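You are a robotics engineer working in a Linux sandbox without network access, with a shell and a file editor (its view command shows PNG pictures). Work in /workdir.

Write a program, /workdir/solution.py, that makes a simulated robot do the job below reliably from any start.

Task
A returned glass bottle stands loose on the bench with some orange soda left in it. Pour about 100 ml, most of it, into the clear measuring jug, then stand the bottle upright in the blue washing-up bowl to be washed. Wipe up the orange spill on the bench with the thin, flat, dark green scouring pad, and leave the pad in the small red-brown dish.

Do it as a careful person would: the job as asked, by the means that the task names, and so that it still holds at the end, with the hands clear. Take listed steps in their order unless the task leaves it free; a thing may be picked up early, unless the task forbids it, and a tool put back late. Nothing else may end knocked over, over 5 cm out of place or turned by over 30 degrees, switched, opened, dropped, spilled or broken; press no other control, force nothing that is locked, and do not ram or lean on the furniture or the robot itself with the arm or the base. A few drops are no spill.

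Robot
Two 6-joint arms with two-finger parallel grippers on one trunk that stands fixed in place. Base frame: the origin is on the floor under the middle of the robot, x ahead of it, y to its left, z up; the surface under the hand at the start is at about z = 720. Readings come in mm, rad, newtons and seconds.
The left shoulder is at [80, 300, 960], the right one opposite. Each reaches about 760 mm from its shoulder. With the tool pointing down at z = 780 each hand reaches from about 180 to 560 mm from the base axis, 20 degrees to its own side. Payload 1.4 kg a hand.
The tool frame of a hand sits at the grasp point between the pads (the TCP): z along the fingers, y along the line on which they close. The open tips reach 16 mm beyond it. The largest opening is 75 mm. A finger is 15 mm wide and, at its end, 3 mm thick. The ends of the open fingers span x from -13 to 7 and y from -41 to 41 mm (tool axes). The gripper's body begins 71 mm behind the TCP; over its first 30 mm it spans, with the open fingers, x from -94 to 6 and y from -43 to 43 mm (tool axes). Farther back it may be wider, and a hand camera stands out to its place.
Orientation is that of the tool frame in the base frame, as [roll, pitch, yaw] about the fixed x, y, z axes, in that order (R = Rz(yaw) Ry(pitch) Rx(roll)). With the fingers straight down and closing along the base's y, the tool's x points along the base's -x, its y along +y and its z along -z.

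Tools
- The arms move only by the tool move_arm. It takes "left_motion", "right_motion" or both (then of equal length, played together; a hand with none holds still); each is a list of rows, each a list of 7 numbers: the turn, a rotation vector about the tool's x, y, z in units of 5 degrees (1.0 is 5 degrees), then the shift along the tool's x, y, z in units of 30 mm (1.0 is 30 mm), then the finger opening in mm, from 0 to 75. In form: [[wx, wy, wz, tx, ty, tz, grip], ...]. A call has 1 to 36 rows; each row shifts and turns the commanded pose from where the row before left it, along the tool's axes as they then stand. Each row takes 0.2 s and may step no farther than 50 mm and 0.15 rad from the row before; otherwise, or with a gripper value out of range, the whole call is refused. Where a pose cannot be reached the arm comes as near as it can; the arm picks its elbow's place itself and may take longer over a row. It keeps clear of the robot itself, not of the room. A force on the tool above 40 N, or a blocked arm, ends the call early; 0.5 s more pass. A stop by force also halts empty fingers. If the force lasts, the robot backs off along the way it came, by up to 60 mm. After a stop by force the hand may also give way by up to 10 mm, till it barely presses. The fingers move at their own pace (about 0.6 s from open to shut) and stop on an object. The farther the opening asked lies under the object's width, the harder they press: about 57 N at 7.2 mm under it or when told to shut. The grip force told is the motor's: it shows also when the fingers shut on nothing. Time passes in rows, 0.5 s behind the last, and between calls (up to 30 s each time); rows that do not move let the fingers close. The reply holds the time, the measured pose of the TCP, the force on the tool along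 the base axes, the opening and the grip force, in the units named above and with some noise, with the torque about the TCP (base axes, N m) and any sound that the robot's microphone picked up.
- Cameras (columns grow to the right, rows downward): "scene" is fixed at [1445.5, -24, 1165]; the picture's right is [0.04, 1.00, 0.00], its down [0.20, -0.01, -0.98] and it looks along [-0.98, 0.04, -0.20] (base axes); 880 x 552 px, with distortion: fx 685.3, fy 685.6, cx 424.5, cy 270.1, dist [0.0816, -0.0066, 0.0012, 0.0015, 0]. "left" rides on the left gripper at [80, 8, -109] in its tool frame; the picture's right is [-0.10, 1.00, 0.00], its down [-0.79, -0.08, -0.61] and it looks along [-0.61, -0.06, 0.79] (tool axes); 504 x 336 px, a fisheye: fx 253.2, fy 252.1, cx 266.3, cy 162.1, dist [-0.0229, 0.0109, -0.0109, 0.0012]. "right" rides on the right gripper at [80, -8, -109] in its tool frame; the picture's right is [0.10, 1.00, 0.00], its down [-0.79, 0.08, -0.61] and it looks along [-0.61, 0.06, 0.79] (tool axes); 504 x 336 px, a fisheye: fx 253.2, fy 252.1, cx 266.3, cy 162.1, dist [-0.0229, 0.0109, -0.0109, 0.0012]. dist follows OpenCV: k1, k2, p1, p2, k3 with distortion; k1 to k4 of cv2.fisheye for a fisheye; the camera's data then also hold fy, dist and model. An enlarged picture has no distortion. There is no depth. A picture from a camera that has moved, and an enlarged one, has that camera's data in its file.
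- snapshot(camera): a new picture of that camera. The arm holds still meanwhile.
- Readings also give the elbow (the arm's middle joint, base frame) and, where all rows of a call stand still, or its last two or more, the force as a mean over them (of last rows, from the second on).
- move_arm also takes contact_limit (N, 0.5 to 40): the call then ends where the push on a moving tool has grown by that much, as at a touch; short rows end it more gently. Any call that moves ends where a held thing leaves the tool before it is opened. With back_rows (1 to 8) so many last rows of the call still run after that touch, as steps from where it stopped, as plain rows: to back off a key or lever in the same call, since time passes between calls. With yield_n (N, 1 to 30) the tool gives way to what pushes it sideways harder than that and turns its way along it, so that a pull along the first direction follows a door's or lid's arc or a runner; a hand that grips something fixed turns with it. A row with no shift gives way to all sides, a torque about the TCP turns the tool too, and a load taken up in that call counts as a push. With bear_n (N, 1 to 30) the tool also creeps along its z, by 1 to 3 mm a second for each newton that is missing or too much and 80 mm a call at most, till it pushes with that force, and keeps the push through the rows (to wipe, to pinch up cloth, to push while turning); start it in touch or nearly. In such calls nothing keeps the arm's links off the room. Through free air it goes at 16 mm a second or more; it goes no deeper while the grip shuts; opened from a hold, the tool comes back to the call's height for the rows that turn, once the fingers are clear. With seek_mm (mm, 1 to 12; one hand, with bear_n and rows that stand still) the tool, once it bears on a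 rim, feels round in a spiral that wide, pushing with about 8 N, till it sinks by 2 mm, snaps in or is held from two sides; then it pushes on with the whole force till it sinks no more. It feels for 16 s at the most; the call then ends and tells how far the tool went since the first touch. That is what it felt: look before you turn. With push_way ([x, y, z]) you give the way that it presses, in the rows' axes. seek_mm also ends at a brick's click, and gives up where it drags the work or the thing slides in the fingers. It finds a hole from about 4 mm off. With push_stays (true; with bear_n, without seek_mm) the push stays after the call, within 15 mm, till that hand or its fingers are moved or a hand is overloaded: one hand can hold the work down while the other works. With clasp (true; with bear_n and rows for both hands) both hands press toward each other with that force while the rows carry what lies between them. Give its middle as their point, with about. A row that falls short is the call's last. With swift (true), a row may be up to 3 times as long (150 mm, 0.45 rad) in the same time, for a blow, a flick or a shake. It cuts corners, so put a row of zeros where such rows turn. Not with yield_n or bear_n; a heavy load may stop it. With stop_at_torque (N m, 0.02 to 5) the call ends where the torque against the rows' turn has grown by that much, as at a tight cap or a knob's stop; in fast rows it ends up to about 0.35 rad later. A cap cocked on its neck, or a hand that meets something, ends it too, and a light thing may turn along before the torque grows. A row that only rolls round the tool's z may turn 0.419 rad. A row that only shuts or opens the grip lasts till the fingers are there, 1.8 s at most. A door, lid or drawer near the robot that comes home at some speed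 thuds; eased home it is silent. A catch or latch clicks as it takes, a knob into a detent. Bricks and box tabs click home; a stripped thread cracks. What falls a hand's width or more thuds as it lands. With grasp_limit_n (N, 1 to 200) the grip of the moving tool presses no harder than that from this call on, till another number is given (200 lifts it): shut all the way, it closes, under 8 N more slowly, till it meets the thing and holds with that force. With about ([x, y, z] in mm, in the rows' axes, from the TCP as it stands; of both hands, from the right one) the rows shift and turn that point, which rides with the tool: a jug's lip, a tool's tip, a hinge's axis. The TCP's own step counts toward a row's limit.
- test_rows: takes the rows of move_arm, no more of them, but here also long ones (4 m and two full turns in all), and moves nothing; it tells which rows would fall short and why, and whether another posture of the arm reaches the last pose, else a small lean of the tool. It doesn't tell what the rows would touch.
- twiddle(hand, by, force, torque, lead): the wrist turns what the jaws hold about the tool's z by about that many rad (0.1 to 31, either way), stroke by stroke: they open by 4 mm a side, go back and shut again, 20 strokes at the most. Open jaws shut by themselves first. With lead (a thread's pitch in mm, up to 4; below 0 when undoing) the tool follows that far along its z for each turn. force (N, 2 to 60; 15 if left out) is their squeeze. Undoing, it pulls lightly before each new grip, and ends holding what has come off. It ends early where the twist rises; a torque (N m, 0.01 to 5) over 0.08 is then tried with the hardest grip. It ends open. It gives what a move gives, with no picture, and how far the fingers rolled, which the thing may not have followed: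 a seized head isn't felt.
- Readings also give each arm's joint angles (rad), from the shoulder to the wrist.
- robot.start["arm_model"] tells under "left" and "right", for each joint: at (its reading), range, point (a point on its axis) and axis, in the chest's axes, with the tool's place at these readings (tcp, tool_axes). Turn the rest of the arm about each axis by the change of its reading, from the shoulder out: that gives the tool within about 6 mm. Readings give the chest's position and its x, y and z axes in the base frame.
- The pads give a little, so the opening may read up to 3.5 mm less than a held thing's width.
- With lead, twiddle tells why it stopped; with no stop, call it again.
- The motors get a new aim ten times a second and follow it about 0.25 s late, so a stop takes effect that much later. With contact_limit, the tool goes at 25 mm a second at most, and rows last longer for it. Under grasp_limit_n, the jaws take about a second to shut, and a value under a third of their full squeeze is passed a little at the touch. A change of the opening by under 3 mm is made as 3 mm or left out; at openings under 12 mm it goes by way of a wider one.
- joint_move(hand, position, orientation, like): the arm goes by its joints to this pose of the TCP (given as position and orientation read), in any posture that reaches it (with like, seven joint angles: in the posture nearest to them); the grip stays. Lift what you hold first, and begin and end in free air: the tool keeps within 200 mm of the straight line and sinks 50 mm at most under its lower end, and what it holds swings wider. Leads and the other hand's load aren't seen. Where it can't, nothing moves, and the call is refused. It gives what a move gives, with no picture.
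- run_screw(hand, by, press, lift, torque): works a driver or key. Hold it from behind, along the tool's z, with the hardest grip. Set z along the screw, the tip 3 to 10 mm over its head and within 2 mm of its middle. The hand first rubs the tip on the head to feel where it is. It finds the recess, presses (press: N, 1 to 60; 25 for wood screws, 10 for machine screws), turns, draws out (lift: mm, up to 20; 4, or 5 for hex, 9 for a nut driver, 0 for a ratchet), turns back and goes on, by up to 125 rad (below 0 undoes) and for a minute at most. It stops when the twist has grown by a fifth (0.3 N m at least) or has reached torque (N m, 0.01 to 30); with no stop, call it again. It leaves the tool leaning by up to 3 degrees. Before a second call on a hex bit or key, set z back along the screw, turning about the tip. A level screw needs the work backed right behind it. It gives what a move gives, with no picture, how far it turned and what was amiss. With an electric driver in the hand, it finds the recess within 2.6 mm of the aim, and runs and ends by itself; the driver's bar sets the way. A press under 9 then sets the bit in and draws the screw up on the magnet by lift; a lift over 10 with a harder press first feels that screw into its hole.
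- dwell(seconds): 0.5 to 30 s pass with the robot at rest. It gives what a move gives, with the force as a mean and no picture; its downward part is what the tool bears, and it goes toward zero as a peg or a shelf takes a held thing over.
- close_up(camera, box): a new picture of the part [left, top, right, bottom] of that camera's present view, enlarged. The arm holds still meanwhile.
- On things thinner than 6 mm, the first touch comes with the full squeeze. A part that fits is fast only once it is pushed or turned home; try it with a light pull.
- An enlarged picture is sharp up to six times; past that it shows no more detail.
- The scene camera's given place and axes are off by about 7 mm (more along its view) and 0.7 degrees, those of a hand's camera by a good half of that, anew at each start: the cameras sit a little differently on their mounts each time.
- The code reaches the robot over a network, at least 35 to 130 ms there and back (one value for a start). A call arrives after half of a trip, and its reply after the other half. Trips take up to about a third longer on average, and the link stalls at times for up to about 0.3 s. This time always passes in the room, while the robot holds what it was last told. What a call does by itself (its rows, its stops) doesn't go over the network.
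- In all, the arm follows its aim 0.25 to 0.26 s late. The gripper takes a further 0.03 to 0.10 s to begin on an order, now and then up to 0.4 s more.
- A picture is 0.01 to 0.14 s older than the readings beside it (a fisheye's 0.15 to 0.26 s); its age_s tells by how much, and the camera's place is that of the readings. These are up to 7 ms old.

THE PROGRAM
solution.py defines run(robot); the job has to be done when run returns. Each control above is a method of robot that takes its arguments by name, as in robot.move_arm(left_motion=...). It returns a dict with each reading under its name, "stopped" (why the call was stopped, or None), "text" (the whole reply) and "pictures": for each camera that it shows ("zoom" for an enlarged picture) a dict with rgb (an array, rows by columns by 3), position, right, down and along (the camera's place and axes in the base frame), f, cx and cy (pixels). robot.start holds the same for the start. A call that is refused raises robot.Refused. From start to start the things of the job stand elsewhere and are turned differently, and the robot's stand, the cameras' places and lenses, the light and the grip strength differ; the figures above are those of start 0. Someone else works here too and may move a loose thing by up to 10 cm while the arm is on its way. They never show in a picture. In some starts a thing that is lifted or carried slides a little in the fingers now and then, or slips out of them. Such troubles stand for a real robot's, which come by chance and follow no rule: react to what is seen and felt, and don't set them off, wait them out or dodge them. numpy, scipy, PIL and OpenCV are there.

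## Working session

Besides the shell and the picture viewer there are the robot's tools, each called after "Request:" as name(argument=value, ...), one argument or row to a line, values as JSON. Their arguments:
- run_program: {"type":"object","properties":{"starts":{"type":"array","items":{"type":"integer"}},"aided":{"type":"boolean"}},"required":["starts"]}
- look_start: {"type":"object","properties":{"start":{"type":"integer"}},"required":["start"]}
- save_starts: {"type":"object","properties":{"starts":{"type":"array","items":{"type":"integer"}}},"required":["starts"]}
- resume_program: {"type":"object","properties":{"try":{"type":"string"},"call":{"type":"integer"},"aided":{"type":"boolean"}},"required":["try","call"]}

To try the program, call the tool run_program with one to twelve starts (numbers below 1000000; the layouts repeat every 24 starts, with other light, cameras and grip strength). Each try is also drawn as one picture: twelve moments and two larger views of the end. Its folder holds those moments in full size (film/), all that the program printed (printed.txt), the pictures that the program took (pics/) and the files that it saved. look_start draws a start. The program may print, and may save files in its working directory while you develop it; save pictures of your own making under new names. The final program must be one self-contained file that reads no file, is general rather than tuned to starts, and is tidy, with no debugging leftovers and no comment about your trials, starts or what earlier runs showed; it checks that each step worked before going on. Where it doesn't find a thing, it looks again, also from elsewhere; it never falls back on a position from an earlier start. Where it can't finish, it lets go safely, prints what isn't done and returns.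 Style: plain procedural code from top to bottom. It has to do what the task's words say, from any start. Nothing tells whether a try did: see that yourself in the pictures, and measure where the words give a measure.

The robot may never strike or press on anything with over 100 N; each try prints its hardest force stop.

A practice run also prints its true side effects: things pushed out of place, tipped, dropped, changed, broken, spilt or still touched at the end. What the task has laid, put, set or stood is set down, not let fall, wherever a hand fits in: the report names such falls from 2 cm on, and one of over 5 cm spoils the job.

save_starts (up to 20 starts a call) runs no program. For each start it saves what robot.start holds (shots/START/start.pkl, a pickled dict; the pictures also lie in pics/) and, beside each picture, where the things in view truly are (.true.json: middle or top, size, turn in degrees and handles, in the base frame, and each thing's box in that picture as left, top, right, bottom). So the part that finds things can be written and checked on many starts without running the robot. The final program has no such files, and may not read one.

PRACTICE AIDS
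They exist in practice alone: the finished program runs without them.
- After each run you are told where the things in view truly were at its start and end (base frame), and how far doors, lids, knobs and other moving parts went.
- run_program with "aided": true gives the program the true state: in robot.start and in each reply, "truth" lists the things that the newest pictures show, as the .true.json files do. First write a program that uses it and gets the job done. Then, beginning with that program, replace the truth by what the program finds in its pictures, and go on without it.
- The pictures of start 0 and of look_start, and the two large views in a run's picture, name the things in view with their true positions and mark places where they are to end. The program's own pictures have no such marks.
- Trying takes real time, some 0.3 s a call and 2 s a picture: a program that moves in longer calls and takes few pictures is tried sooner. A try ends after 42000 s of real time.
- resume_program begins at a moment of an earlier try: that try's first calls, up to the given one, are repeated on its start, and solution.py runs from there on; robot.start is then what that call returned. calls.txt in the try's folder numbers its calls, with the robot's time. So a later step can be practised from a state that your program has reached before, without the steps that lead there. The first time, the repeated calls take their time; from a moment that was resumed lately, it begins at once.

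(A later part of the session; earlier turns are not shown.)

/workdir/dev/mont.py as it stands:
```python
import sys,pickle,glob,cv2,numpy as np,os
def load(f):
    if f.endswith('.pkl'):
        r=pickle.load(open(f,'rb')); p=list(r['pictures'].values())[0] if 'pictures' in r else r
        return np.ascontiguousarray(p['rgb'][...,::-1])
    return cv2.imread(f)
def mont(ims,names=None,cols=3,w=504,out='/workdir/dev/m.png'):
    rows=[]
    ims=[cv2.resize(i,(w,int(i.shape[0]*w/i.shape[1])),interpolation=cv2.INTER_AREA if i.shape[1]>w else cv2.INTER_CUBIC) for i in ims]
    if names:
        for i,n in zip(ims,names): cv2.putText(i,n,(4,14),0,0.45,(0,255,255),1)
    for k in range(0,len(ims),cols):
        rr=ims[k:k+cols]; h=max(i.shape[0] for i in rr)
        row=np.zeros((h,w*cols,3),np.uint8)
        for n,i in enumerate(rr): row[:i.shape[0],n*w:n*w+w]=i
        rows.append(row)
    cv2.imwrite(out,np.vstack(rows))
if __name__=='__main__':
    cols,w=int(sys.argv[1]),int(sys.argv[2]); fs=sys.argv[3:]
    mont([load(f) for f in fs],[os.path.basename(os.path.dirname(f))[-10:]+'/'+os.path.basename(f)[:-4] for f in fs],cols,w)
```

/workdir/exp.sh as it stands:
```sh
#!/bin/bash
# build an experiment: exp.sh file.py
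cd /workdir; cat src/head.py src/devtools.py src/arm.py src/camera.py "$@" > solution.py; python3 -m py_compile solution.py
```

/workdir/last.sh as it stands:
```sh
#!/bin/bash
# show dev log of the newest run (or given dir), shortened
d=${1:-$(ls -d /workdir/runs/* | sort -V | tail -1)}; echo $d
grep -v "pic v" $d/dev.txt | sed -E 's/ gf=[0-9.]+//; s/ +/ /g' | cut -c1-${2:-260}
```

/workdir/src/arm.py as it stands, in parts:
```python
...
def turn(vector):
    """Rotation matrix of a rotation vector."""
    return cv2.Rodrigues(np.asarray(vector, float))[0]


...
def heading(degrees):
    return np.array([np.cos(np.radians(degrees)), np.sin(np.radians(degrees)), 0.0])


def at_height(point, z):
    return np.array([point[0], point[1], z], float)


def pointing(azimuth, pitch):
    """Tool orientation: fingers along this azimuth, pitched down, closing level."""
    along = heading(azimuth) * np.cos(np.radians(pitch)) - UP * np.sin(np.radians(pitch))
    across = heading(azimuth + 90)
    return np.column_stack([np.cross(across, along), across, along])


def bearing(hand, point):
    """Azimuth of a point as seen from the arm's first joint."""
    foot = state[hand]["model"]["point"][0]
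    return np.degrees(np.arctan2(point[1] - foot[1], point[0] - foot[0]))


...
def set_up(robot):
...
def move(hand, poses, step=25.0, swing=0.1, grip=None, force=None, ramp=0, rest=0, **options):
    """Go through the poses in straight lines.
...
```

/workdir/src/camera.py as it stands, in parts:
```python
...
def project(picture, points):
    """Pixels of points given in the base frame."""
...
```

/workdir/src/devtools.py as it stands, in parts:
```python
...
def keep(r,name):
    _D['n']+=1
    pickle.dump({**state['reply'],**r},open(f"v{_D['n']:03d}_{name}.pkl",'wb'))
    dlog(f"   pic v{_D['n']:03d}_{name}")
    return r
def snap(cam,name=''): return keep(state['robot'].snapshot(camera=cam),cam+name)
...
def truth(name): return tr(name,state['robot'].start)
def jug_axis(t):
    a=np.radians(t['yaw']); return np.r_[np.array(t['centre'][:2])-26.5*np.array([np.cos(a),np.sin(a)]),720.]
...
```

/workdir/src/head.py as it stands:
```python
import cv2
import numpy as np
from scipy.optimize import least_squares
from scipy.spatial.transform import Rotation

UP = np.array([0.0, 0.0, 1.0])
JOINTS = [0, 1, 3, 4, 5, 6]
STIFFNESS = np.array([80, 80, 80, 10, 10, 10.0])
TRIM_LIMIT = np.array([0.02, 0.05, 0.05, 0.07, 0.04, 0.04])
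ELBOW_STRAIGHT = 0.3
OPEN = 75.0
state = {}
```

View /workdir/dev/m.png

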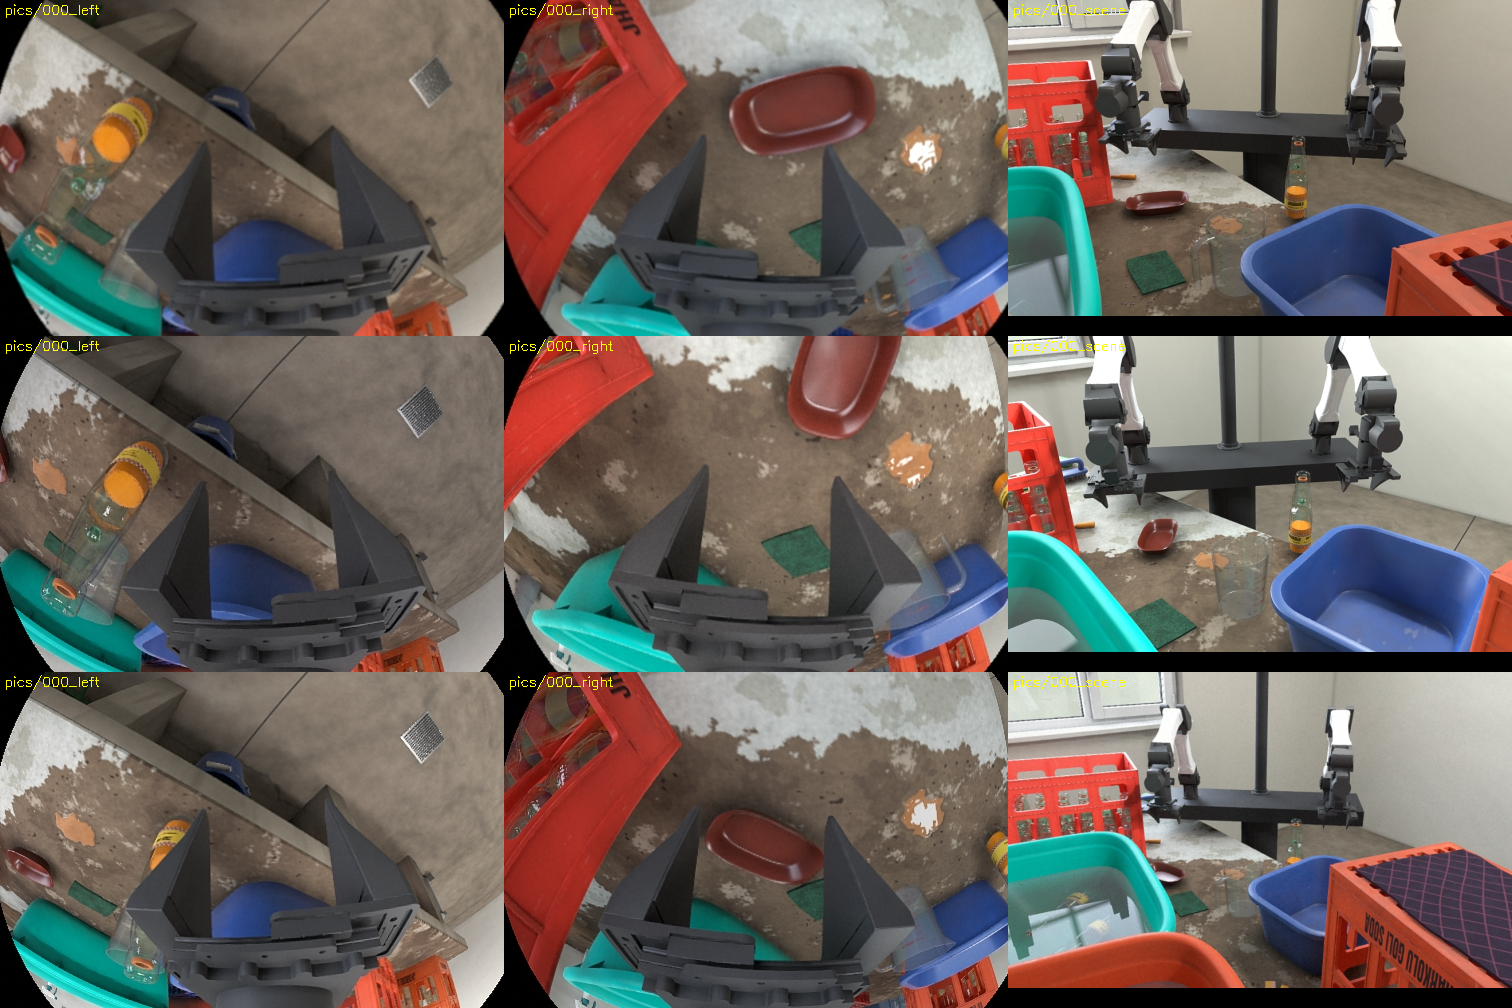

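```bash
cd /workdir; cat shots/21/pics/000_right.true.json | head -c 2500; echo; cat shots/21/pics/000_right.json; python3 - <<'E'
import pickle
s=pickle.load(open('shots/21/start.pkl','rb'))
print(s['arm_model']['left'])
r=pickle.load(open('runs/014_start21/v002_right_near.pkl','rb'))
print(r.keys()); print(r['truth'])
E
```

```text
{"time_s": 0.0, "things": [{"name": "spare bottle", "centre": [424.0, 119.0, 834.0], "size": [59.0, 56.0, 228.0], "yaw": 91.0, "tilt": 0, "foot_top_z": [720.0, 948.0], "box": [483, 116, 543, 216]}, {"name": "measuring jug", "centre": [710.0, -3.0, 792.0], "size": [173.0, 120.0, 145.0], "yaw": -45.0, "tilt": 0, "foot_top_z": [720.0, 865.0], "handles": [[767.0, -60.0, 800.0]], "box": [361, 216, 466, 320]}, {"name": "washing up bowl", "centre": [806.0, 240.0, 795.0], "size": [360.0, 320.0, 150.0], "yaw": -45.0, "tilt": 0, "foot_top_z": [720.0, 870.0], "box": [385, 205, 531, 340]}, {"name": "scouring pad", "centre": [689.0, -175.0, 723.0], "corners": [[762.0, -173.0, 723.0], [714.0, -99.0, 723.0], [614.0, -174.0, 723.0], [663.0, -248.0, 725.0]], "top_z": 725.0, "own_corners": [[714.0, -99.0, 723.0], [614.0, -174.0, 723.0], [663.0, -248.0, 725.0], [762.0, -173.0, 723.0]], "lies_open": 1.0, "box": [284, 218, 319, 264]}, {"name": "soap dish", "centre": [426.0, -258.0, 735.0], "size": [168.0, 96.0, 30.0], "yaw": 109.0, "tilt": 0, "foot_top_z": [720.0, 750.0], "box": [224, 64, 374, 156]}, {"name": "clean bottle", "centre": [388.0, -455.0, 842.0], "size": [59.0, 56.0, 228.0], "yaw": 83.0, "tilt": 0, "foot_top_z": [728.0, 956.0], "box": [12, 57, 121, 146]}, {"name": "clean bottle", "centre": [325.0, -489.0, 842.0], "size": [59.0, 56.0, 228.0], "yaw": -36.0, "tilt": 0, "foot_top_z": [728.0, 956.0], "box": [-8, -21, 123, 105]}, {"name": "clean bottle",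 "centre": [421.0, -518.0, 842.0], "size": [59.0, 56.0, 228.0], "yaw": 111.0, "tilt": 0, "foot_top_z": [728.0, 956.0]}, {"name": "marble opener", "centre": [258.0, -428.0, 729.0], "size": [19.0, 19.0, 78.0], "yaw": -176.0, "tilt": 90, "foot_top_z": [716.0, 741.0], "box": [118, -50, 192, -17]}, {"name": "clean bottle", "centre": [359.0, -550.0, 842.0], "size": [59.0, 56.0, 228.0], "yaw": -13.0, "tilt": 0, "foot_top_z": [728.0, 956.0], "box": [-11, 76, 53, 132]}, {"name": "clean bottle", "centre": [454.0, -578.0, 842.0], "size": [59.0, 56.0, 228.0], "yaw": 124.0, "tilt": 0, "foot_top_z": [728.0, 956.0]}, {"name": "clean bottle", "centre": [394.0, -612.0, 842.0], "size": [59.0, 56.0, 228.0], "yaw": -57.0, "tilt": 0, "foot_top_z": [728.0, 956.0]}, {"name": "clean bottle", "centre": [487.0, -637.0, 842.0], "size": [59.0, 56.0, 228.0], "yaw": 122.0, "tilt": 0, "foot_top_z": [728.0, 956.0]}, {"name": "clean bottle", "centre": [331.0, -644.0, 842.0], "size": [59.0, 56.0, 228.0], "yaw": -65.0, "tilt": 0, "foot_top_z": [728.0, 956.
{"position": [318.1, -309.0, 993.7], "right": [-0.1012, 0.9949, -0.0016], "down": [0.7808, 0.0804, 0.6196], "along": [0.6166, 0.0613, -0.7849], "f": 253.2, "cx": 266.3, "cy": 162.1, "fy": 252.1, "dist": [-0.0229, 0.0109, -0.0109, 0.0012], "model": "fisheye", "age_s": 0.205}{'at': [0.00384, 0.46426, 0.0, 1.62647, 1.04772, 1.56224, -0.00454], 'range': [[-2.58309, 3.01942], [-1.53589, 2.05949], [0.0, 0.0], [0.03491, 3.05433], [-1.53589, 1.53589], [0.03491, 3.10669], [-2.05949, 2.05949]], 'point': [[60.0, 300.0, -40.9], [80.0, 299.9, 0.0], [80.0, 299.9, 0.0], [198.2, 299.4, 236.0], [440.7, 298.5, 166.4], [480.4, 298.4, 92.5], [441.0, 298.2, 57.1]], 'axis': [[0.0, 0.0, -1.0], [0.0038, 1.0, 0.0], [0.0, 0.0, 0.0], [0.0038, 1.0, 0.0], [0.0038, 1.0, 0.0], [1.0,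 -0.0038, 0.003], [-0.003, 0.0086, 1.0]], 'slides': [False, False, False, False, False, False, False], 'tcp': [397.4, 297.5, -74.0], 'tool_axes': [[-1.0, 0.0084, -0.0031], [0.0084, 0.9999, -0.0085], [0.003, -0.0086, -1.0]]}
dict_keys(['stopped', 'text', 'time', 'left_position', 'left_orientation', 'left_ft_force', 'left_moment', 'left_grip_width', 'left_finger_force', 'left_joint angles', 'left_elbow', 'right_position', 'right_orientation', 'right_ft_force', 'right_moment', 'right_grip_width', 'right_finger_force', 'right_joint angles', 'right_elbow', "right joints allow a turn about the tool's z of", 'chest position', 'chest axes', 'truth', 'pictures', 'taken'])
[{'name': 'spare bottle', 'centre': [424.0, 119.0, 834.0], 'size': [59.0, 56.0, 228.0], 'yaw': 91.0, 'tilt': 0, 'foot_top_z': [720.0, 948.0]}, {'name': 'measuring jug', 'centre': [710.0, -3.0, 792.0], 'size': [173.0, 120.0, 145.0], 'yaw': -45.0, 'tilt': 0, 'foot_top_z': [720.0, 865.0], 'handles': [[767.0, -60.0, 800.0]]}, {'name': 'washing up bowl', 'centre': [806.0, 240.0, 795.0], 'size': [360.0, 320.0, 150.0], 'yaw': -45.0, 'tilt': 0, 'foot_top_z': [720.0, 870.0]}, {'name': 'scouring pad', 'centre': [689.0, -175.0, 723.0], 'corners': [[762.0, -173.0, 723.0], [714.0, -99.0, 723.0], [614.0, -174.0, 723.0], [663.0, -248.0, 725.0]], 'top_z': 725.0, 'own_corners': [[714.0, -99.0, 723.0], [614.0, -174.0, 723.0], [663.0, -248.0, 725.0], [762.0, -173.0, 723.0]], 'lies_open': 1.0}, {'name': 'soap dish', 'centre': [426.0, -258.0, 735.0], 'size': [168.0, 96.0, 30.0], 'yaw': 109.0, 'tilt': 0, 'foot_top_z': [720.0, 750.0]}, {'name': 'rinse tub', 'centre': [976.0, -417.0, 825.0], 'size': [668.0, 484.0, 210.0], 'yaw': -148.0, 'tilt': 0, 'foot_top_z': [720.0, 930.0]}, {'name': 'clean bottle', 'centre': [388.0, -455.0, 842.0],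 'size': [59.0, 56.0, 228.0], 'yaw': 83.0, 'tilt': 0, 'foot_top_z': [728.0, 956.0]}, {'name': 'clean bottle', 'centre': [421.0, -518.0, 842.0], 'size': [59.0, 56.0, 228.0], 'yaw': 111.0, 'tilt': 0, 'foot_top_z': [728.0, 956.0]}]
```

```bash
cd /workdir; python3 dev/mont.py 4 400 runs/014_start21/v0*.pkl; ./last.sh runs/014_start21
```

```text
runs/014_start21
t=3.0 r p=636 -208 833 err=-1 -2 3 / -0.3 0.2 -0.7 j4=0.005 q3=1.25 F=-7 -1 1 w=75.1 [689.0, -175.0, 723.0] tilt None yaw None [[714.0, -99.0, 723.0], [614.0, -174.0, 723.0], [663.0, -248.0, 725.0], [762.0, -173.0, 723.0]] 1.0
t=4.5 r p=678 -184 772 err=2 -1 7 / 0.1 -1.0 0.3 j4=-0.011 q3=0.94 F=-15 -1 3 w=75.1 [689.0, -175.0, 723.0] tilt None yaw None [[714.0, -99.0, 723.0], [614.0, -174.0, 723.0], [663.0, -248.0, 725.0], [762.0, -173.0, 723.0]] 1.0
t=5.5 r p=675 -182 765 err=-1 0 -0 / 0.0 0.2 0.0 j4=-0.010 q3=0.92 F=-7 -1 2 w=75.1 [689.0, -175.0, 723.0] tilt None yaw None [[714.0, -99.0, 723.0], [614.0, -174.0, 723.0], [663.0, -248.0, 725.0], [762.0, -173.0, 723.0]] 1.0
t=7.6 r p=689 -178 750 err=5 0 12 / 0.3 -1.4 0.1 j4=-0.020 q3=0.82 F=-8 -2 4 w=75.1 [699.0, -173.0, 723.0] tilt None yaw None [[720.0, -96.0, 723.0], [625.0, -176.0, 723.0], [678.0, -247.0, 725.0], [772.0, -168.0, 723.0]] 1.0
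t=9.4 r p=690 -176 746 err=7 2 8 / -0.3 -1.5 -0.3 j4=-0.089 q3=0.81 F=6 1 8 w=74.8 [701.0, -173.0, 723.0] tilt None yaw None [[722.0, -96.0, 723.0], [628.0, -177.0, 723.0], [682.0, -247.0, 725.0], [773.0, -168.0, 723.0]] 1.0
t=16.0 r p=692 -177 746 err=8 1 8 / -0.1 -1.9 -0.4 j4=-0.103 q3=0.81 F=2 1 8 w=7.8 [703.0, -176.0, 727.0] tilt None yaw None [[713.0, -117.0, 723.0], [640.0, -178.0, 723.0], [685.0, -223.0, 730.0], [768.0, -176.0, 723.0]] 0.59
t=19.4 r p=650 -193 783 err=-4 2 -17 / -0.4 1.8 -0.7 j4=-0.005 q3=1.12 F=7 1 -2 w=7.8 [659.0, -187.0, 756.0] tilt None yaw None [[674.0, -132.0, 737.0], [599.0, -184.0, 747.0], [639.0, -233.0, 755.0], [722.0, -189.0, 745.0]] 0.57
t=22.4 r p=476 -159 796 err=-4 1 -4 / -0.1 0.9 0.2 j4=-0.008 q3=1.14 F=-1 -1 -1 w=7.5 [477.0, -165.0, 773.0] tilt None yaw None [[481.0, -123.0, 729.0], [422.0, -151.0, 797.0], [457.0, -206.0, 794.0], [528.0, -180.0, 735.0]] 0.46
```

View /workdir/dev/m.png

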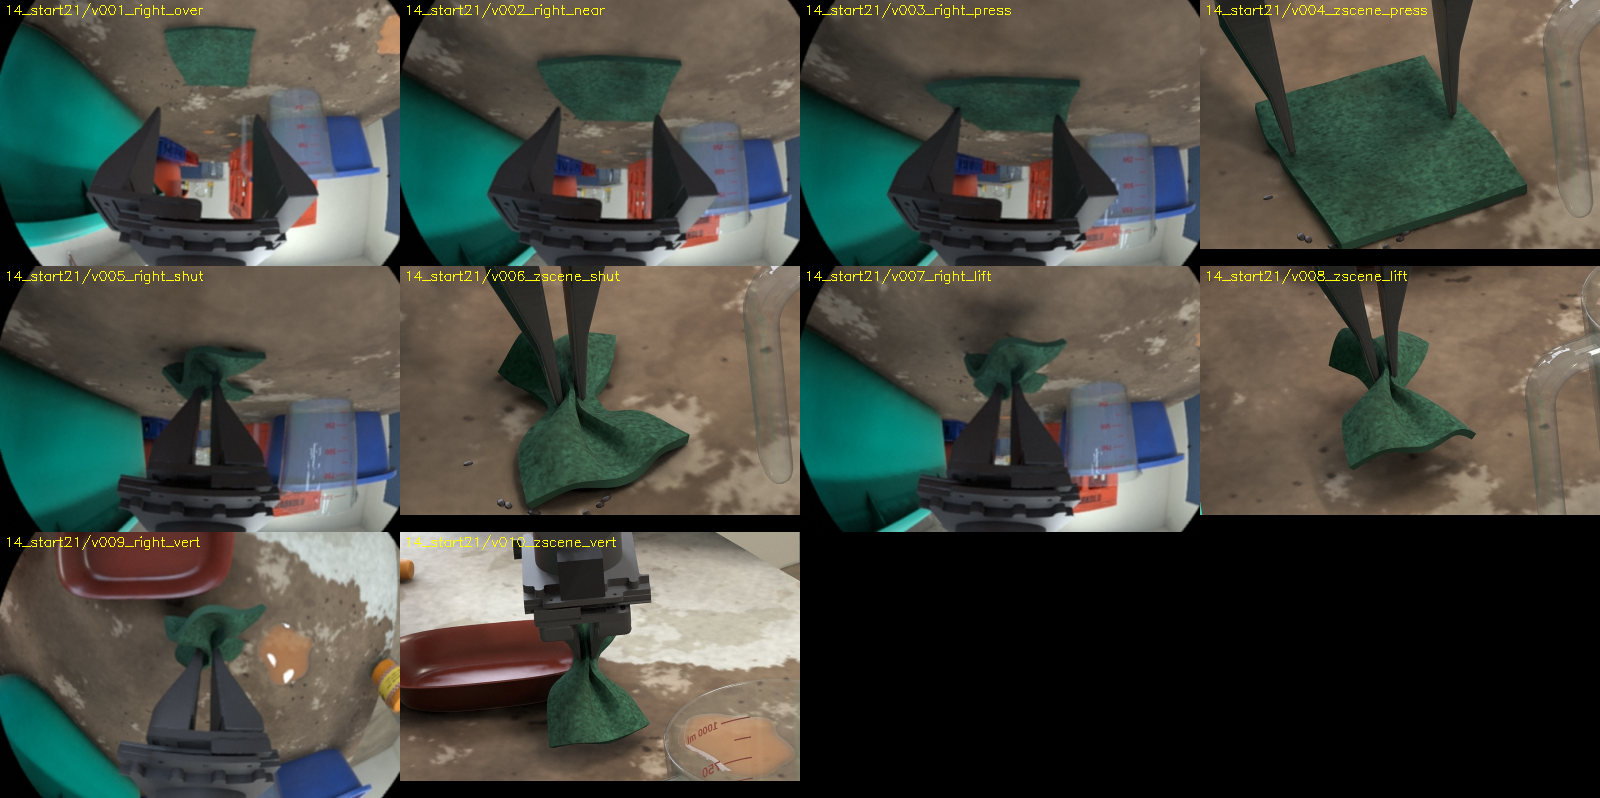

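```bash
cd /workdir; cat > dev/lib.py <<'E'
import pickle,json,glob,sys,os
exec(open('/workdir/src/head.py').read()); exec(open('/workdir/src/arm.py').read()); exec(open('/workdir/src/camera.py').read())
np.set_printoptions(precision=1,suppress=True,linewidth=190)
def moved(pic,w,t):
    T=turn(w); return {**pic,'position':np.array(pic['position'])+t,**{k:T@np.array(pic[k]) for k in('right','down','along')}}
def ring(c,r,z,n=36):
    a=np.linspace(0,2*np.pi,n,endpoint=False); return np.c_[c[0]+r*np.cos(a),c[1]+r*np.sin(a),np.full(n,z)]
def rrect(c,yaw,L,W,r,z,n=10):
    out=[]
    for k,(sx,sy) in enumerate([(1,1),(-1,1),(-1,-1),(1,-1)]):
        a=np.linspace(0,np.pi/2,n)+k*np.pi/2
        out.append(np.c_[sx*(L/2-r)+r*np.cos(a),sy*(W/2-r)+r*np.sin(a)])
    p=np.vstack(out); return at_height(c,z)+p[:,:1]*heading(yaw)+p[:,1:]*heading(yaw+90)
E
cat > dev/c1.py <<'E'
exec(open('/workdir/dev/lib.py').read())
for s in range(0,40):
    st=pickle.load(open(f'shots/{s}/start.pkl','rb'))
    pic=st['pictures']['right']
    T=json.load(open(f'shots/{s}/pics/000_right.true.json'))['things']
    out=[]
    for t in T:
        if 'box' not in t: continue
        c=t['centre']
        if t['name']=='soap dish': P=np.vstack([rrect(c,t['yaw'],168,96,35,750),rrect(c,t['yaw'],130,60,20,720)])
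        elif t['name']=='spare bottle': P=np.vstack([ring(c,29,720),ring(c,29,830),ring(c,17,948)])
        elif t['name']=='washing up bowl': P=np.vstack([rrect(c,t['yaw'],360,320,70,870),rrect(c,t['yaw'],290,250,50,720)])
        else: continue
        uv=project(pic,P); b=np.r_[uv.min(0),uv.max(0)]
        out.append((t['name'][:4],np.round(np.array(t['box'])-b).astype(int).tolist()))
    print(s,out)
E
python3 dev/c1.py
```

```text
0 [('spar', [-25, 5, -2, 40]), ('wash', [-14, 1, 3, 17]), ('soap', [1, 11, -5, 4])]
1 [('spar', [7, -12, -54, -67]), ('wash', [-2, -1, -8, 18]), ('soap', [-14, -2, 6, 7])]
2 [('spar', [-24, -2, -2, 39]), ('wash', [-9, -11, 0, -7]), ('soap', [-1, -4, 4, -12])]
3 [('spar', [2, 6, -38, -15]), ('wash', [-9, 1, 7, 17]), ('soap', [-2, -6, 3, -2])]
4 [('spar', [-33, 2, 6, 40]), ('wash', [-16, 0, -4, 8]), ('soap', [1, 0, -5, -4])]
5 [('spar', [-12, -1, -27, 3]), ('wash', [-9, -8, -2, -2]), ('soap', [-3, -8, 21, 3])]
6 [('spar', [-21, -8, 14, 23]), ('wash', [-4, -8, 5, -5]), ('soap', [-6, -8, -4, -9])]
7 [('spar', [2, -9, -16, -14]), ('wash', [-1, -13, 16, 3]), ('soap', [3, -3, 1, -2])]
8 [('spar', [-17, 13, -17, 20]), ('wash', [-18, 4, 7, 26]), ('soap', [-4, 14, -3, 12])]
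9 [('spar', [-22, -6, 17, 37]), ('wash', [-5, -7, 8, 2]), ('soap', [2, -7, 1, -9])]
10 [('spar', [-17, -10, -4, 25]), ('wash', [-5, -16, 6, -7]), ('soap', [-1, -5, -4, -11])]
11 [('spar', [-24, -6, 16, 33]), ('wash', [-7, -7, 6, 3]), ('soap', [3, 0, -1, -5])]
12 [('spar', [-1, 3, -11, 8]), ('wash', [-1, -3, 17, 17]), ('soap', [3, 0, 14, 0])]
13 [('spar', [-28, 8, -6, 46]), ('wash', [-12, 1, 1, 12]), ('soap', [-2, 9, 0, 2])]
14 [('spar', [-38, 12, 8, 51]), ('wash', [-25, 14, -4, 24]), ('soap', [-2, 11, -2, 7])]
15 [('spar', [-26, 0, 10, 35]), ('wash', [-13, 0, 0, 3]), ('soap', [13, -10, 26, 9])]
16 [('spar', [-18, -13, 16, 19]), ('wash', [0, -12, 5, -6]), ('soap', [1, -1, -1, -6])]
17 [('spar', [-16, -10, 1, 33]), ('wash', [-4, -13, 1, -9]), ('soap', [-6, -6, -3, -10])]
18 [('spar', [-17, -10, 13, 25]), ('wash', [-5, -15, 3, -2]), ('soap', [1, -17, 6, -5])]
19 [('spar', [2, 3, -37, -27]), ('wash', [-14, 3, -14, 13]), ('soap', [-9, -26, 33, 17])]
20 [('spar', [-27, -6, -1, 24]), ('wash', [-9, -14, -4, -10]), ('soap', [-4, 4, -3, -8])]
21 [('spar', [-5, -3, -32, -19]), ('wash', [-6, -7, 10, 13]), ('soap', [1, 11, -4, 8])]
22 [('spar', [-28, 9, 6, 45]), ('wash', [-11, 1, -4, 13]), ('soap', [-5, 7, -7, 4])]
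23 [('spar', [-29, 4, 16, 27]), ('wash', [-9, -1, -1, 14]), ('soap', [0, 14, 2, 12])]
24 [('spar', [-15, 5, -2, 26]), ('wash', [-7, 0, 11, 19]), ('soap', [6, 4, 5, 1])]
25 [('spar', [13, -2, -58, -78]), ('wash', [1, -1, -10, 20]), ('soap', [-10, -12, 18, 5])]
26 [('spar', [-22, -4, -3, 35]), ('wash', [-10, -12, 0, -8]), ('soap', [0, -4, 3, -13])]
27 [('spar', [2, 13, -37, -3]), ('wash', [-10, 5, 6, 20]), ('soap', [-6, -2, 3, 6])]
28 [('spar', [-32, 3, 6, 42]), ('wash', [-14, 0, -3, 9]), ('soap', [3, 5, -3, -1])]
29 [('spar', [-10, -3, -29, -2]), ('wash', [-11, -8, 0, 0]), ('soap', [-5, -8, 19, 3])]
30 [('spar', [-20, -8, 20, 28]), ('wash', [0, -7, 7, -3]), ('soap', [-10, -9, -4, -5])]
31 [('spar', [6, -13, -16, -21]), ('wash', [1, -17, 16, 0]), ('soap', [7, -10, 6, -7])]
32 [('spar', [-17, 13, -18, 17]), ('wash', [-15, 2, 4, 23]), ('soap', [2, 15, -3, 10])]
33 [('spar', [-19, -8, 18, 36]), ('wash', [-1, -9, 12, 1]), ('soap', [3, -10, 4, -10])]
34 [('spar', [-15, -9, -3, 23]), ('wash', [-3, -17, 6, -8]), ('soap', [5, -5, 1, -12])]
35 [('spar', [-25, -6, 14, 32]), ('wash', [-10, -6, 5, 2]), ('soap', [1, 2, -4, -4])]
36 [('spar', [-3, 3, -11, 11]), ('wash', [-4, -3, 14, 15]), ('soap', [6, 8, 11, 4])]
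37 [('spar', [-24, 10, -8, 40]), ('wash', [-11, 1, 1, 13]), ('soap', [0, 6, 5, 1])]
38 [('spar', [-40, 14, 6, 53]), ('wash', [-28, 15, -5, 24]), ('soap', [-2, 11, -2, 8])]
39 [('spar', [-20, -1, 16, 39]), ('wash', [-7, 0, 5, 2]), ('soap', [13, -22, 39, 5])]
```

```bash
cd /workdir; cat > dev/e6.py <<'E'
def run(robot):
    set_up(robot); state['scene']=robot.start['pictures']['scene']
    keep({'pictures':{'left':robot.start['pictures']['left']}},'left_start'); keep({'pictures':{'right':robot.start['pictures']['right']}},'right_start')
    b=np.array(truth('spare bottle')['centre']); j=jug_axis(truth('measuring jug')); P=at_height(truth('scouring pad')['centre'],720); D=at_height(truth('soap dish')['centre'],720)
    V=lambda *a: np.array(a,float)
    def go(hand,name,*poses,**k):
        s=move(hand,list(poses),step=35,swing=0.13,rest=1,**k); snap(hand,'_'+name)
    go('left','a',(pointing(0,90),V(380,300,985)))
    go('left','b',(pointing(-35,80),V(380,280,1000)))
    go('left','c',(pointing(-25,62),V(400,200,1020)))
    go('left','d',(pointing(-5,50),V(480,260,1030)))
    go('left','e',(pointing(-25,55),V(520,130,1020)))
    az=bearing('left',b); G=at_height(b,812)
    go('left','f',(pointing(az,55),at_height(G-90*heading(az),1010)))
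    go('left','g',(pointing(az,40),G-70*heading(az)+120*UP))
    go('left','h',(pointing(az,25),G-55*heading(az)+50*UP))
    go('left','i',(pointing(az,22),G-55*heading(az)+15*UP))
    move('left',[(pointing(az,40),G-70*heading(az)+120*UP),(pointing(0,70),V(380,300,1000))])
    go('right','a',(pointing(0,90),V(400,-280,980)))
    go('right','b',(pointing(35,85),V(380,-250,980)))
    go('right','c',(pointing(30,65),V(480,-220,950)))
    go('right','d',(pointing(30,60),P+150*UP-90*heading(30)))
    go('right','e',(pointing(33,48),P+90*UP-30*heading(33)))
    O=j-170*heading(45)+50*UP
    go('right','f',(pointing(45,50),O+130*UP))
    go('right','g',(pointing(45,42),O+15*UP))
    go('right','h',(pointing(45,50),O+130*UP),(pointing(25,85),V(450,-130,880)))
    go('right','i',(pointing(0,85),D+150*UP-10*heading(0)))
E
./exp.sh dev/e6.py
```

```text
(no output)
```

Request:
run_program(
  starts=[0,1,3,8,14,23],
  aided=true,
)

```text
start 0: the program ran to its end; ended at 32 s after 37 calls; force stops 0; side effects: none; picture: runs/015_start0/film.png
truly, at the start (base frame, mm): spare bottle middle [519.0, 163.0, 834.0], turned -36.0 degrees; measuring jug middle [675.0, -39.0, 792.0], turned -45.0 degrees; washing up bowl middle [771.0, 205.0, 795.0], turned -45.0 degrees; scouring pad middle [654.0, -210.0, 723.0], its own corners [[679.0, -134.0, 723.0], [579.0, -209.0, 723.0], [627.0, -283.0, 725.0], [727.0, -208.0, 723.0]], 100% lying open; soap dish middle [460.0, -299.0, 735.0], turned 141.0 degrees; clean bottle middle [353.0, -490.0, 842.0], turned 83.0 degrees; clean bottle middle [290.0, -524.0, 842.0], turned -36.0 degrees; clean bottle middle [385.0, -553.0, 842.0], turned 111.0 degrees; marble opener middle [223.0, -463.0, 729.0], turned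 -176.0 degrees; clean bottle middle [324.0, -585.0, 842.0], turned -13.0 degrees; clean bottle middle [419.0, -614.0, 842.0], turned 124.0 degrees; clean bottle middle [358.0, -647.0, 842.0], turned -57.0 degrees; clean bottle middle [452.0, -673.0, 842.0], turned 122.0 degrees; clean bottle middle [295.0, -679.0, 842.0], turned -65.0 degrees; clean bottle crate middle [343.0, -694.0, 895.0], turned -61.0 degrees; clean bottle middle [390.0, -707.0, 842.0], turned -14.0 degrees
truly, at the end (base frame, mm): spare bottle middle [519.0, 163.0, 834.0], turned -36.0 degrees; measuring jug middle [675.0, -39.0, 792.0], turned -45.0 degrees; washing up bowl middle [771.0, 205.0, 795.0], turned -45.0 degrees; scouring pad middle [654.0, -210.0, 723.0], its own corners [[679.0, -134.0, 723.0], [579.0, -209.0, 723.0], [627.0, -283.0, 725.0], [727.0, -208.0, 723.0]], 100% lying open; soap dish middle [460.0, -299.0, 735.0], turned 141.0 degrees; clean bottle middle [353.0, -490.0, 842.0], turned 83.0 degrees; clean bottle middle [385.0, -553.0, 842.0], turned 111.0 degrees; clean bottle middle [290.0, -524.0, 842.0], turned -36.0 degrees; marble opener middle [223.0, -463.0, 729.0], turned -176.0 degrees; clean bottle middle [324.0, -585.0, 842.0], turned -13.0 degrees; clean bottle middle [419.0, -614.0, 842.0], turned 124.0 degrees; clean bottle middle [358.0, -647.0, 842.0], turned -57.0 degrees; clean bottle middle [452.0, -673.0, 842.0], turned 122.0 degrees; clean bottle crate middle [343.0, -694.0, 895.0], turned -61.0 degrees; clean bottle middle [295.0, -679.0, 842.0], turned -65.0 degrees; clean bottle middle [390.0, -707.0, 842.0], turned -14.0 degrees

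start 1: the program ran to its end; ended at 34 s after 37 calls; force stops 0; side effects: none; picture: runs/015_start1/film.png
truly, at the start (base frame, mm): spare bottle middle [474.0, 231.0, 834.0], turned -23.0 degrees; measuring jug middle [710.0, 67.0, 792.0], turned -45.0 degrees; washing up bowl middle [806.0, 311.0, 795.0], turned -45.0 degrees; scouring pad middle [689.0, -104.0, 723.0], its own corners [[714.0, -28.0, 723.0], [614.0, -103.0, 723.0], [663.0, -177.0, 725.0], [762.0, -102.0, 723.0]], 100% lying open; soap dish middle [409.0, -170.0, 735.0], turned 61.0 degrees; clean bottle middle [388.0, -384.0, 842.0], turned 83.0 degrees; clean bottle middle [421.0, -447.0, 842.0], turned 111.0 degrees; clean bottle middle [325.0, -418.0, 842.0], turned -36.0 degrees; clean bottle middle [454.0, -508.0, 842.0], turned 124.0 degrees; clean bottle middle [394.0, -541.0, 842.0], turned -57.0 degrees; clean bottle middle [487.0, -566.0, 842.0], turned 122.0 degrees; marble opener middle [258.0, -357.0, 729.0], turned -176.0 degrees; clean bottle middle [425.0, -601.0, 842.0], turned -14.0 degrees; clean bottle crate middle [379.0, -588.0, 895.0], turned -61.0 degrees; clean bottle middle [521.0, -628.0, 842.0], turned 99.0 degrees; clean bottle middle [364.0, -634.0, 842.0], turned -26.0 degrees
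truly, at the end (base frame, mm): spare bottle middle [474.0, 231.0, 834.0], turned -23.0 degrees; measuring jug middle [710.0, 67.0, 792.0], turned -45.0 degrees; washing up bowl middle [806.0, 311.0, 795.0], turned -45.0 degrees; scouring pad middle [689.0, -104.0, 723.0], its own corners [[714.0, -28.0, 723.0], [614.0, -103.0, 723.0], [663.0, -177.0, 725.0], [762.0, -102.0, 723.0]], 100% lying open; soap dish middle [409.0, -170.0, 735.0], turned 61.0 degrees; clean bottle middle [388.0, -384.0, 842.0], turned 83.0 degrees; clean bottle middle [325.0, -418.0, 842.0], turned -36.0 degrees; marble opener middle [258.0, -357.0, 729.0], turned -176.0 degrees; clean bottle middle [421.0, -447.0, 842.0], turned 111.0 degrees; clean bottle middle [359.0, -479.0, 842.0], turned -13.0 degrees; clean bottle middle [454.0, -508.0, 842.0], turned 124.0 degrees; clean bottle middle [394.0, -541.0, 842.0], turned -57.0 degrees; clean bottle middle [487.0, -566.0, 842.0], turned 122.0 degrees; clean bottle crate middle [379.0, -588.0, 895.0], turned -61.0 degrees; clean bottle middle [425.0, -601.0, 842.0], turned -14.0 degrees

start 3: the program ran to its end; ended at 36 s after 37 calls; force stops 0; side effects: none; picture: runs/015_start3/film.png
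truly, at the start (base frame, mm): spare bottle middle [401.0, 91.0, 834.0], turned 43.0 degrees; measuring jug middle [591.0, -40.0, 792.0], turned 148.0 degrees; washing up bowl middle [771.0, 205.0, 795.0], turned -45.0 degrees; scouring pad middle [654.0, -210.0, 723.0], its own corners [[679.0, -134.0, 723.0], [579.0, -209.0, 723.0], [627.0, -283.0, 725.0], [727.0, -208.0, 723.0]], 100% lying open; soap dish middle [470.0, -327.0, 735.0], turned 93.0 degrees; clean bottle middle [353.0, -490.0, 842.0], turned 83.0 degrees; clean bottle middle [290.0, -524.0, 842.0], turned -36.0 degrees; clean bottle middle [385.0, -553.0, 842.0], turned 111.0 degrees; marble opener middle [223.0, -463.0, 729.0], turned -176.0 degrees; clean bottle middle [324.0, -585.0, 842.0], turned -13.0 degrees; clean bottle middle [419.0, -614.0, 842.0], turned 124.0 degrees; clean bottle middle [358.0, -647.0, 842.0], turned -57.0 degrees; clean bottle middle [452.0, -673.0, 842.0], turned 122.0 degrees; clean bottle middle [295.0, -679.0, 842.0], turned -65.0 degrees; clean bottle crate middle [343.0, -694.0, 895.0], turned -61.0 degrees; clean bottle middle [390.0, -707.0, 842.0], turned -14.0 degrees
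truly, at the end (base frame, mm): spare bottle middle [401.0, 91.0, 834.0], turned 43.0 degrees; measuring jug middle [591.0, -40.0, 792.0], turned 148.0 degrees; washing up bowl middle [771.0, 205.0, 795.0], turned -45.0 degrees; scouring pad middle [654.0, -210.0, 723.0], its own corners [[679.0, -134.0, 723.0], [579.0, -209.0, 723.0], [627.0, -283.0, 725.0], [727.0, -208.0, 723.0]], 100% lying open; soap dish middle [470.0, -327.0, 735.0], turned 93.0 degrees; clean bottle middle [353.0, -490.0, 842.0], turned 83.0 degrees; clean bottle middle [385.0, -553.0, 842.0], turned 111.0 degrees; clean bottle middle [290.0, -524.0, 842.0], turned -36.0 degrees; clean bottle middle [419.0, -614.0, 842.0], turned 124.0 degrees; clean bottle middle [324.0, -585.0, 842.0], turned -13.0 degrees; marble opener middle [223.0, -463.0, 729.0], turned -176.0 degrees; clean bottle middle [358.0, -647.0, 842.0], turned -57.0 degrees; clean bottle middle [452.0, -673.0, 842.0], turned 122.0 degrees; clean bottle crate middle [343.0, -694.0, 895.0], turned -61.0 degrees; clean bottle middle [390.0, -707.0, 842.0], turned -14.0 degrees; clean bottle middle [295.0, -679.0, 842.0], turned -65.0 degrees

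start 8: the program ran to its end; ended at 32 s after 37 calls; force stops 0; side effects: none; picture: runs/015_start8/film.png
truly, at the start (base frame, mm): spare bottle middle [474.0, 156.0, 834.0], turned -161.0 degrees; measuring jug middle [710.0, -3.0, 792.0], turned -45.0 degrees; washing up bowl middle [806.0, 240.0, 795.0], turned -45.0 degrees; scouring pad middle [689.0, -175.0, 723.0], its own corners [[714.0, -99.0, 723.0], [614.0, -174.0, 723.0], [663.0, -248.0, 725.0], [762.0, -173.0, 723.0]], 100% lying open; soap dish middle [471.0, -253.0, 735.0], turned 104.0 degrees; clean bottle middle [388.0, -455.0, 842.0], turned 83.0 degrees; clean bottle middle [325.0, -489.0, 842.0], turned -36.0 degrees; clean bottle middle [421.0, -518.0, 842.0], turned 111.0 degrees; marble opener middle [258.0, -428.0, 729.0], turned -176.0 degrees; clean bottle middle [359.0, -550.0, 842.0], turned -13.0 degrees; clean bottle middle [454.0, -578.0, 842.0], turned 124.0 degrees; clean bottle middle [394.0, -612.0, 842.0], turned -57.0 degrees; clean bottle middle [487.0, -637.0, 842.0], turned 122.0 degrees; clean bottle crate middle [379.0, -658.0, 895.0], turned -61.0 degrees; clean bottle middle [425.0, -672.0, 842.0], turned -14.0 degrees; clean bottle middle [364.0, -705.0, 842.0], turned -26.0 degrees
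truly, at the end (base frame, mm): spare bottle middle [474.0, 156.0, 834.0], turned -161.0 degrees; measuring jug middle [710.0, -3.0, 792.0], turned -45.0 degrees; washing up bowl middle [806.0, 240.0, 795.0], turned -45.0 degrees; scouring pad middle [689.0, -175.0, 723.0], its own corners [[714.0, -99.0, 723.0], [614.0, -174.0, 723.0], [663.0, -248.0, 725.0], [762.0, -173.0, 723.0]], 100% lying open; soap dish middle [471.0, -253.0, 735.0], turned 104.0 degrees; clean bottle middle [388.0, -455.0, 842.0], turned 83.0 degrees; clean bottle middle [421.0, -518.0, 842.0], turned 111.0 degrees; clean bottle middle [325.0, -489.0, 842.0], turned -36.0 degrees; marble opener middle [258.0, -428.0, 729.0], turned -176.0 degrees; clean bottle middle [359.0, -550.0, 842.0], turned -13.0 degrees; clean bottle middle [454.0, -578.0, 842.0], turned 124.0 degrees; clean bottle middle [394.0, -612.0, 842.0], turned -57.0 degrees; clean bottle middle [487.0, -637.0, 842.0], turned 122.0 degrees; clean bottle crate middle [379.0, -658.0, 895.0], turned -61.0 degrees; clean bottle middle [425.0, -672.0, 842.0], turned -14.0 degrees; clean bottle middle [521.0, -699.0, 842.0], turned 99.0 degrees

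start 14: the program ran to its end; ended at 34 s after 37 calls; force stops 0; side effects: none; picture: runs/015_start14/film.png
truly, at the start (base frame, mm): spare bottle middle [572.0, 119.0, 834.0], turned 150.0 degrees; measuring jug middle [665.0, -11.0, 792.0], turned -129.0 degrees; washing up bowl middle [806.0, 240.0, 795.0], turned -45.0 degrees; scouring pad middle [689.0, -175.0, 723.0], its own corners [[714.0, -99.0, 723.0], [614.0, -174.0, 723.0], [663.0, -248.0, 725.0], [762.0, -173.0, 723.0]], 100% lying open; soap dish middle [445.0, -231.0, 735.0], turned 158.0 degrees; clean bottle middle [388.0, -455.0, 842.0], turned 83.0 degrees; clean bottle middle [325.0, -489.0, 842.0], turned -36.0 degrees; clean bottle middle [421.0, -518.0, 842.0], turned 111.0 degrees; marble opener middle [258.0, -428.0, 729.0], turned -176.0 degrees; clean bottle middle [359.0, -550.0, 842.0], turned -13.0 degrees; clean bottle middle [454.0, -578.0, 842.0], turned 124.0 degrees; clean bottle middle [394.0, -612.0, 842.0], turned -57.0 degrees; clean bottle middle [331.0, -644.0, 842.0], turned -65.0 degrees; clean bottle crate middle [379.0, -658.0, 895.0], turned -61.0 degrees
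truly, at the end (base frame, mm): spare bottle middle [572.0, 119.0, 834.0], turned 150.0 degrees; measuring jug middle [665.0, -11.0, 792.0], turned -129.0 degrees; washing up bowl middle [806.0, 240.0, 795.0], turned -45.0 degrees; scouring pad middle [689.0, -175.0, 723.0], its own corners [[714.0, -99.0, 723.0], [614.0, -174.0, 723.0], [663.0, -248.0, 725.0], [762.0, -173.0, 723.0]], 100% lying open; soap dish middle [445.0, -231.0, 735.0], turned 158.0 degrees; clean bottle middle [388.0, -455.0, 842.0], turned 83.0 degrees; clean bottle middle [325.0, -489.0, 842.0], turned -36.0 degrees; clean bottle middle [421.0, -518.0, 842.0], turned 111.0 degrees; marble opener middle [258.0, -428.0, 729.0], turned -176.0 degrees; clean bottle middle [359.0, -550.0, 842.0], turned -13.0 degrees; clean bottle middle [454.0, -578.0, 842.0], turned 124.0 degrees; clean bottle middle [394.0, -612.0, 842.0], turned -57.0 degrees; clean bottle middle [487.0, -637.0, 842.0], turned 122.0 degrees; clean bottle middle [331.0, -644.0, 842.0], turned -65.0 degrees; clean bottle crate middle [379.0, -658.0, 895.0], turned -61.0 degrees

start 23: the program ran to its end; ended at 35 s after 37 calls; force stops 0; side effects: none; picture: runs/015_start23/film.png
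truly, at the start (base frame, mm): spare bottle middle [563.0, -18.0, 834.0], turned -52.0 degrees; measuring jug middle [710.0, -74.0, 792.0], turned -45.0 degrees; washing up bowl middle [806.0, 170.0, 795.0], turned -45.0 degrees; scouring pad middle [689.0, -245.0, 723.0], its own corners [[714.0, -169.0, 723.0], [614.0, -245.0, 723.0], [663.0, -319.0, 725.0], [762.0, -244.0, 723.0]], 100% lying open; soap dish middle [356.0, -267.0, 735.0], turned 138.0 degrees; clean bottle middle [388.0, -526.0, 842.0], turned 83.0 degrees; clean bottle middle [325.0, -559.0, 842.0], turned -36.0 degrees; marble opener middle [258.0, -498.0, 729.0], turned -176.0 degrees; clean bottle middle [421.0, -588.0, 842.0], turned 111.0 degrees; clean bottle middle [359.0, -620.0, 842.0], turned -13.0 degrees; clean bottle crate middle [379.0, -729.0, 895.0], turned -61.0 degrees
truly, at the end (base frame, mm): spare bottle middle [563.0, -18.0, 834.0], turned -52.0 degrees; measuring jug middle [710.0, -74.0, 792.0], turned -45.0 degrees; washing up bowl middle [806.0, 170.0, 795.0], turned -45.0 degrees; scouring pad middle [689.0, -245.0, 723.0], its own corners [[714.0, -169.0, 723.0], [614.0, -245.0, 723.0], [663.0, -319.0, 725.0], [762.0, -244.0, 723.0]], 100% lying open; soap dish middle [356.0, -267.0, 735.0], turned 138.0 degrees; clean bottle middle [388.0, -526.0, 842.0], turned 83.0 degrees; marble opener middle [258.0, -498.0, 729.0], turned -176.0 degrees; clean bottle middle [325.0, -559.0, 842.0], turned -36.0 degrees; clean bottle middle [421.0, -588.0, 842.0], turned 111.0 degrees; clean bottle middle [359.0, -620.0, 842.0], turned -13.0 degrees; clean bottle middle [454.0, -649.0, 842.0], turned 124.0 degrees; clean bottle middle [331.0, -714.0, 842.0], turned -65.0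 degrees
```

```bash
cd /workdir; python3 dev/mont.py 5 380 runs/015_start0/v0*.pkl
```

```text
(no output)
```

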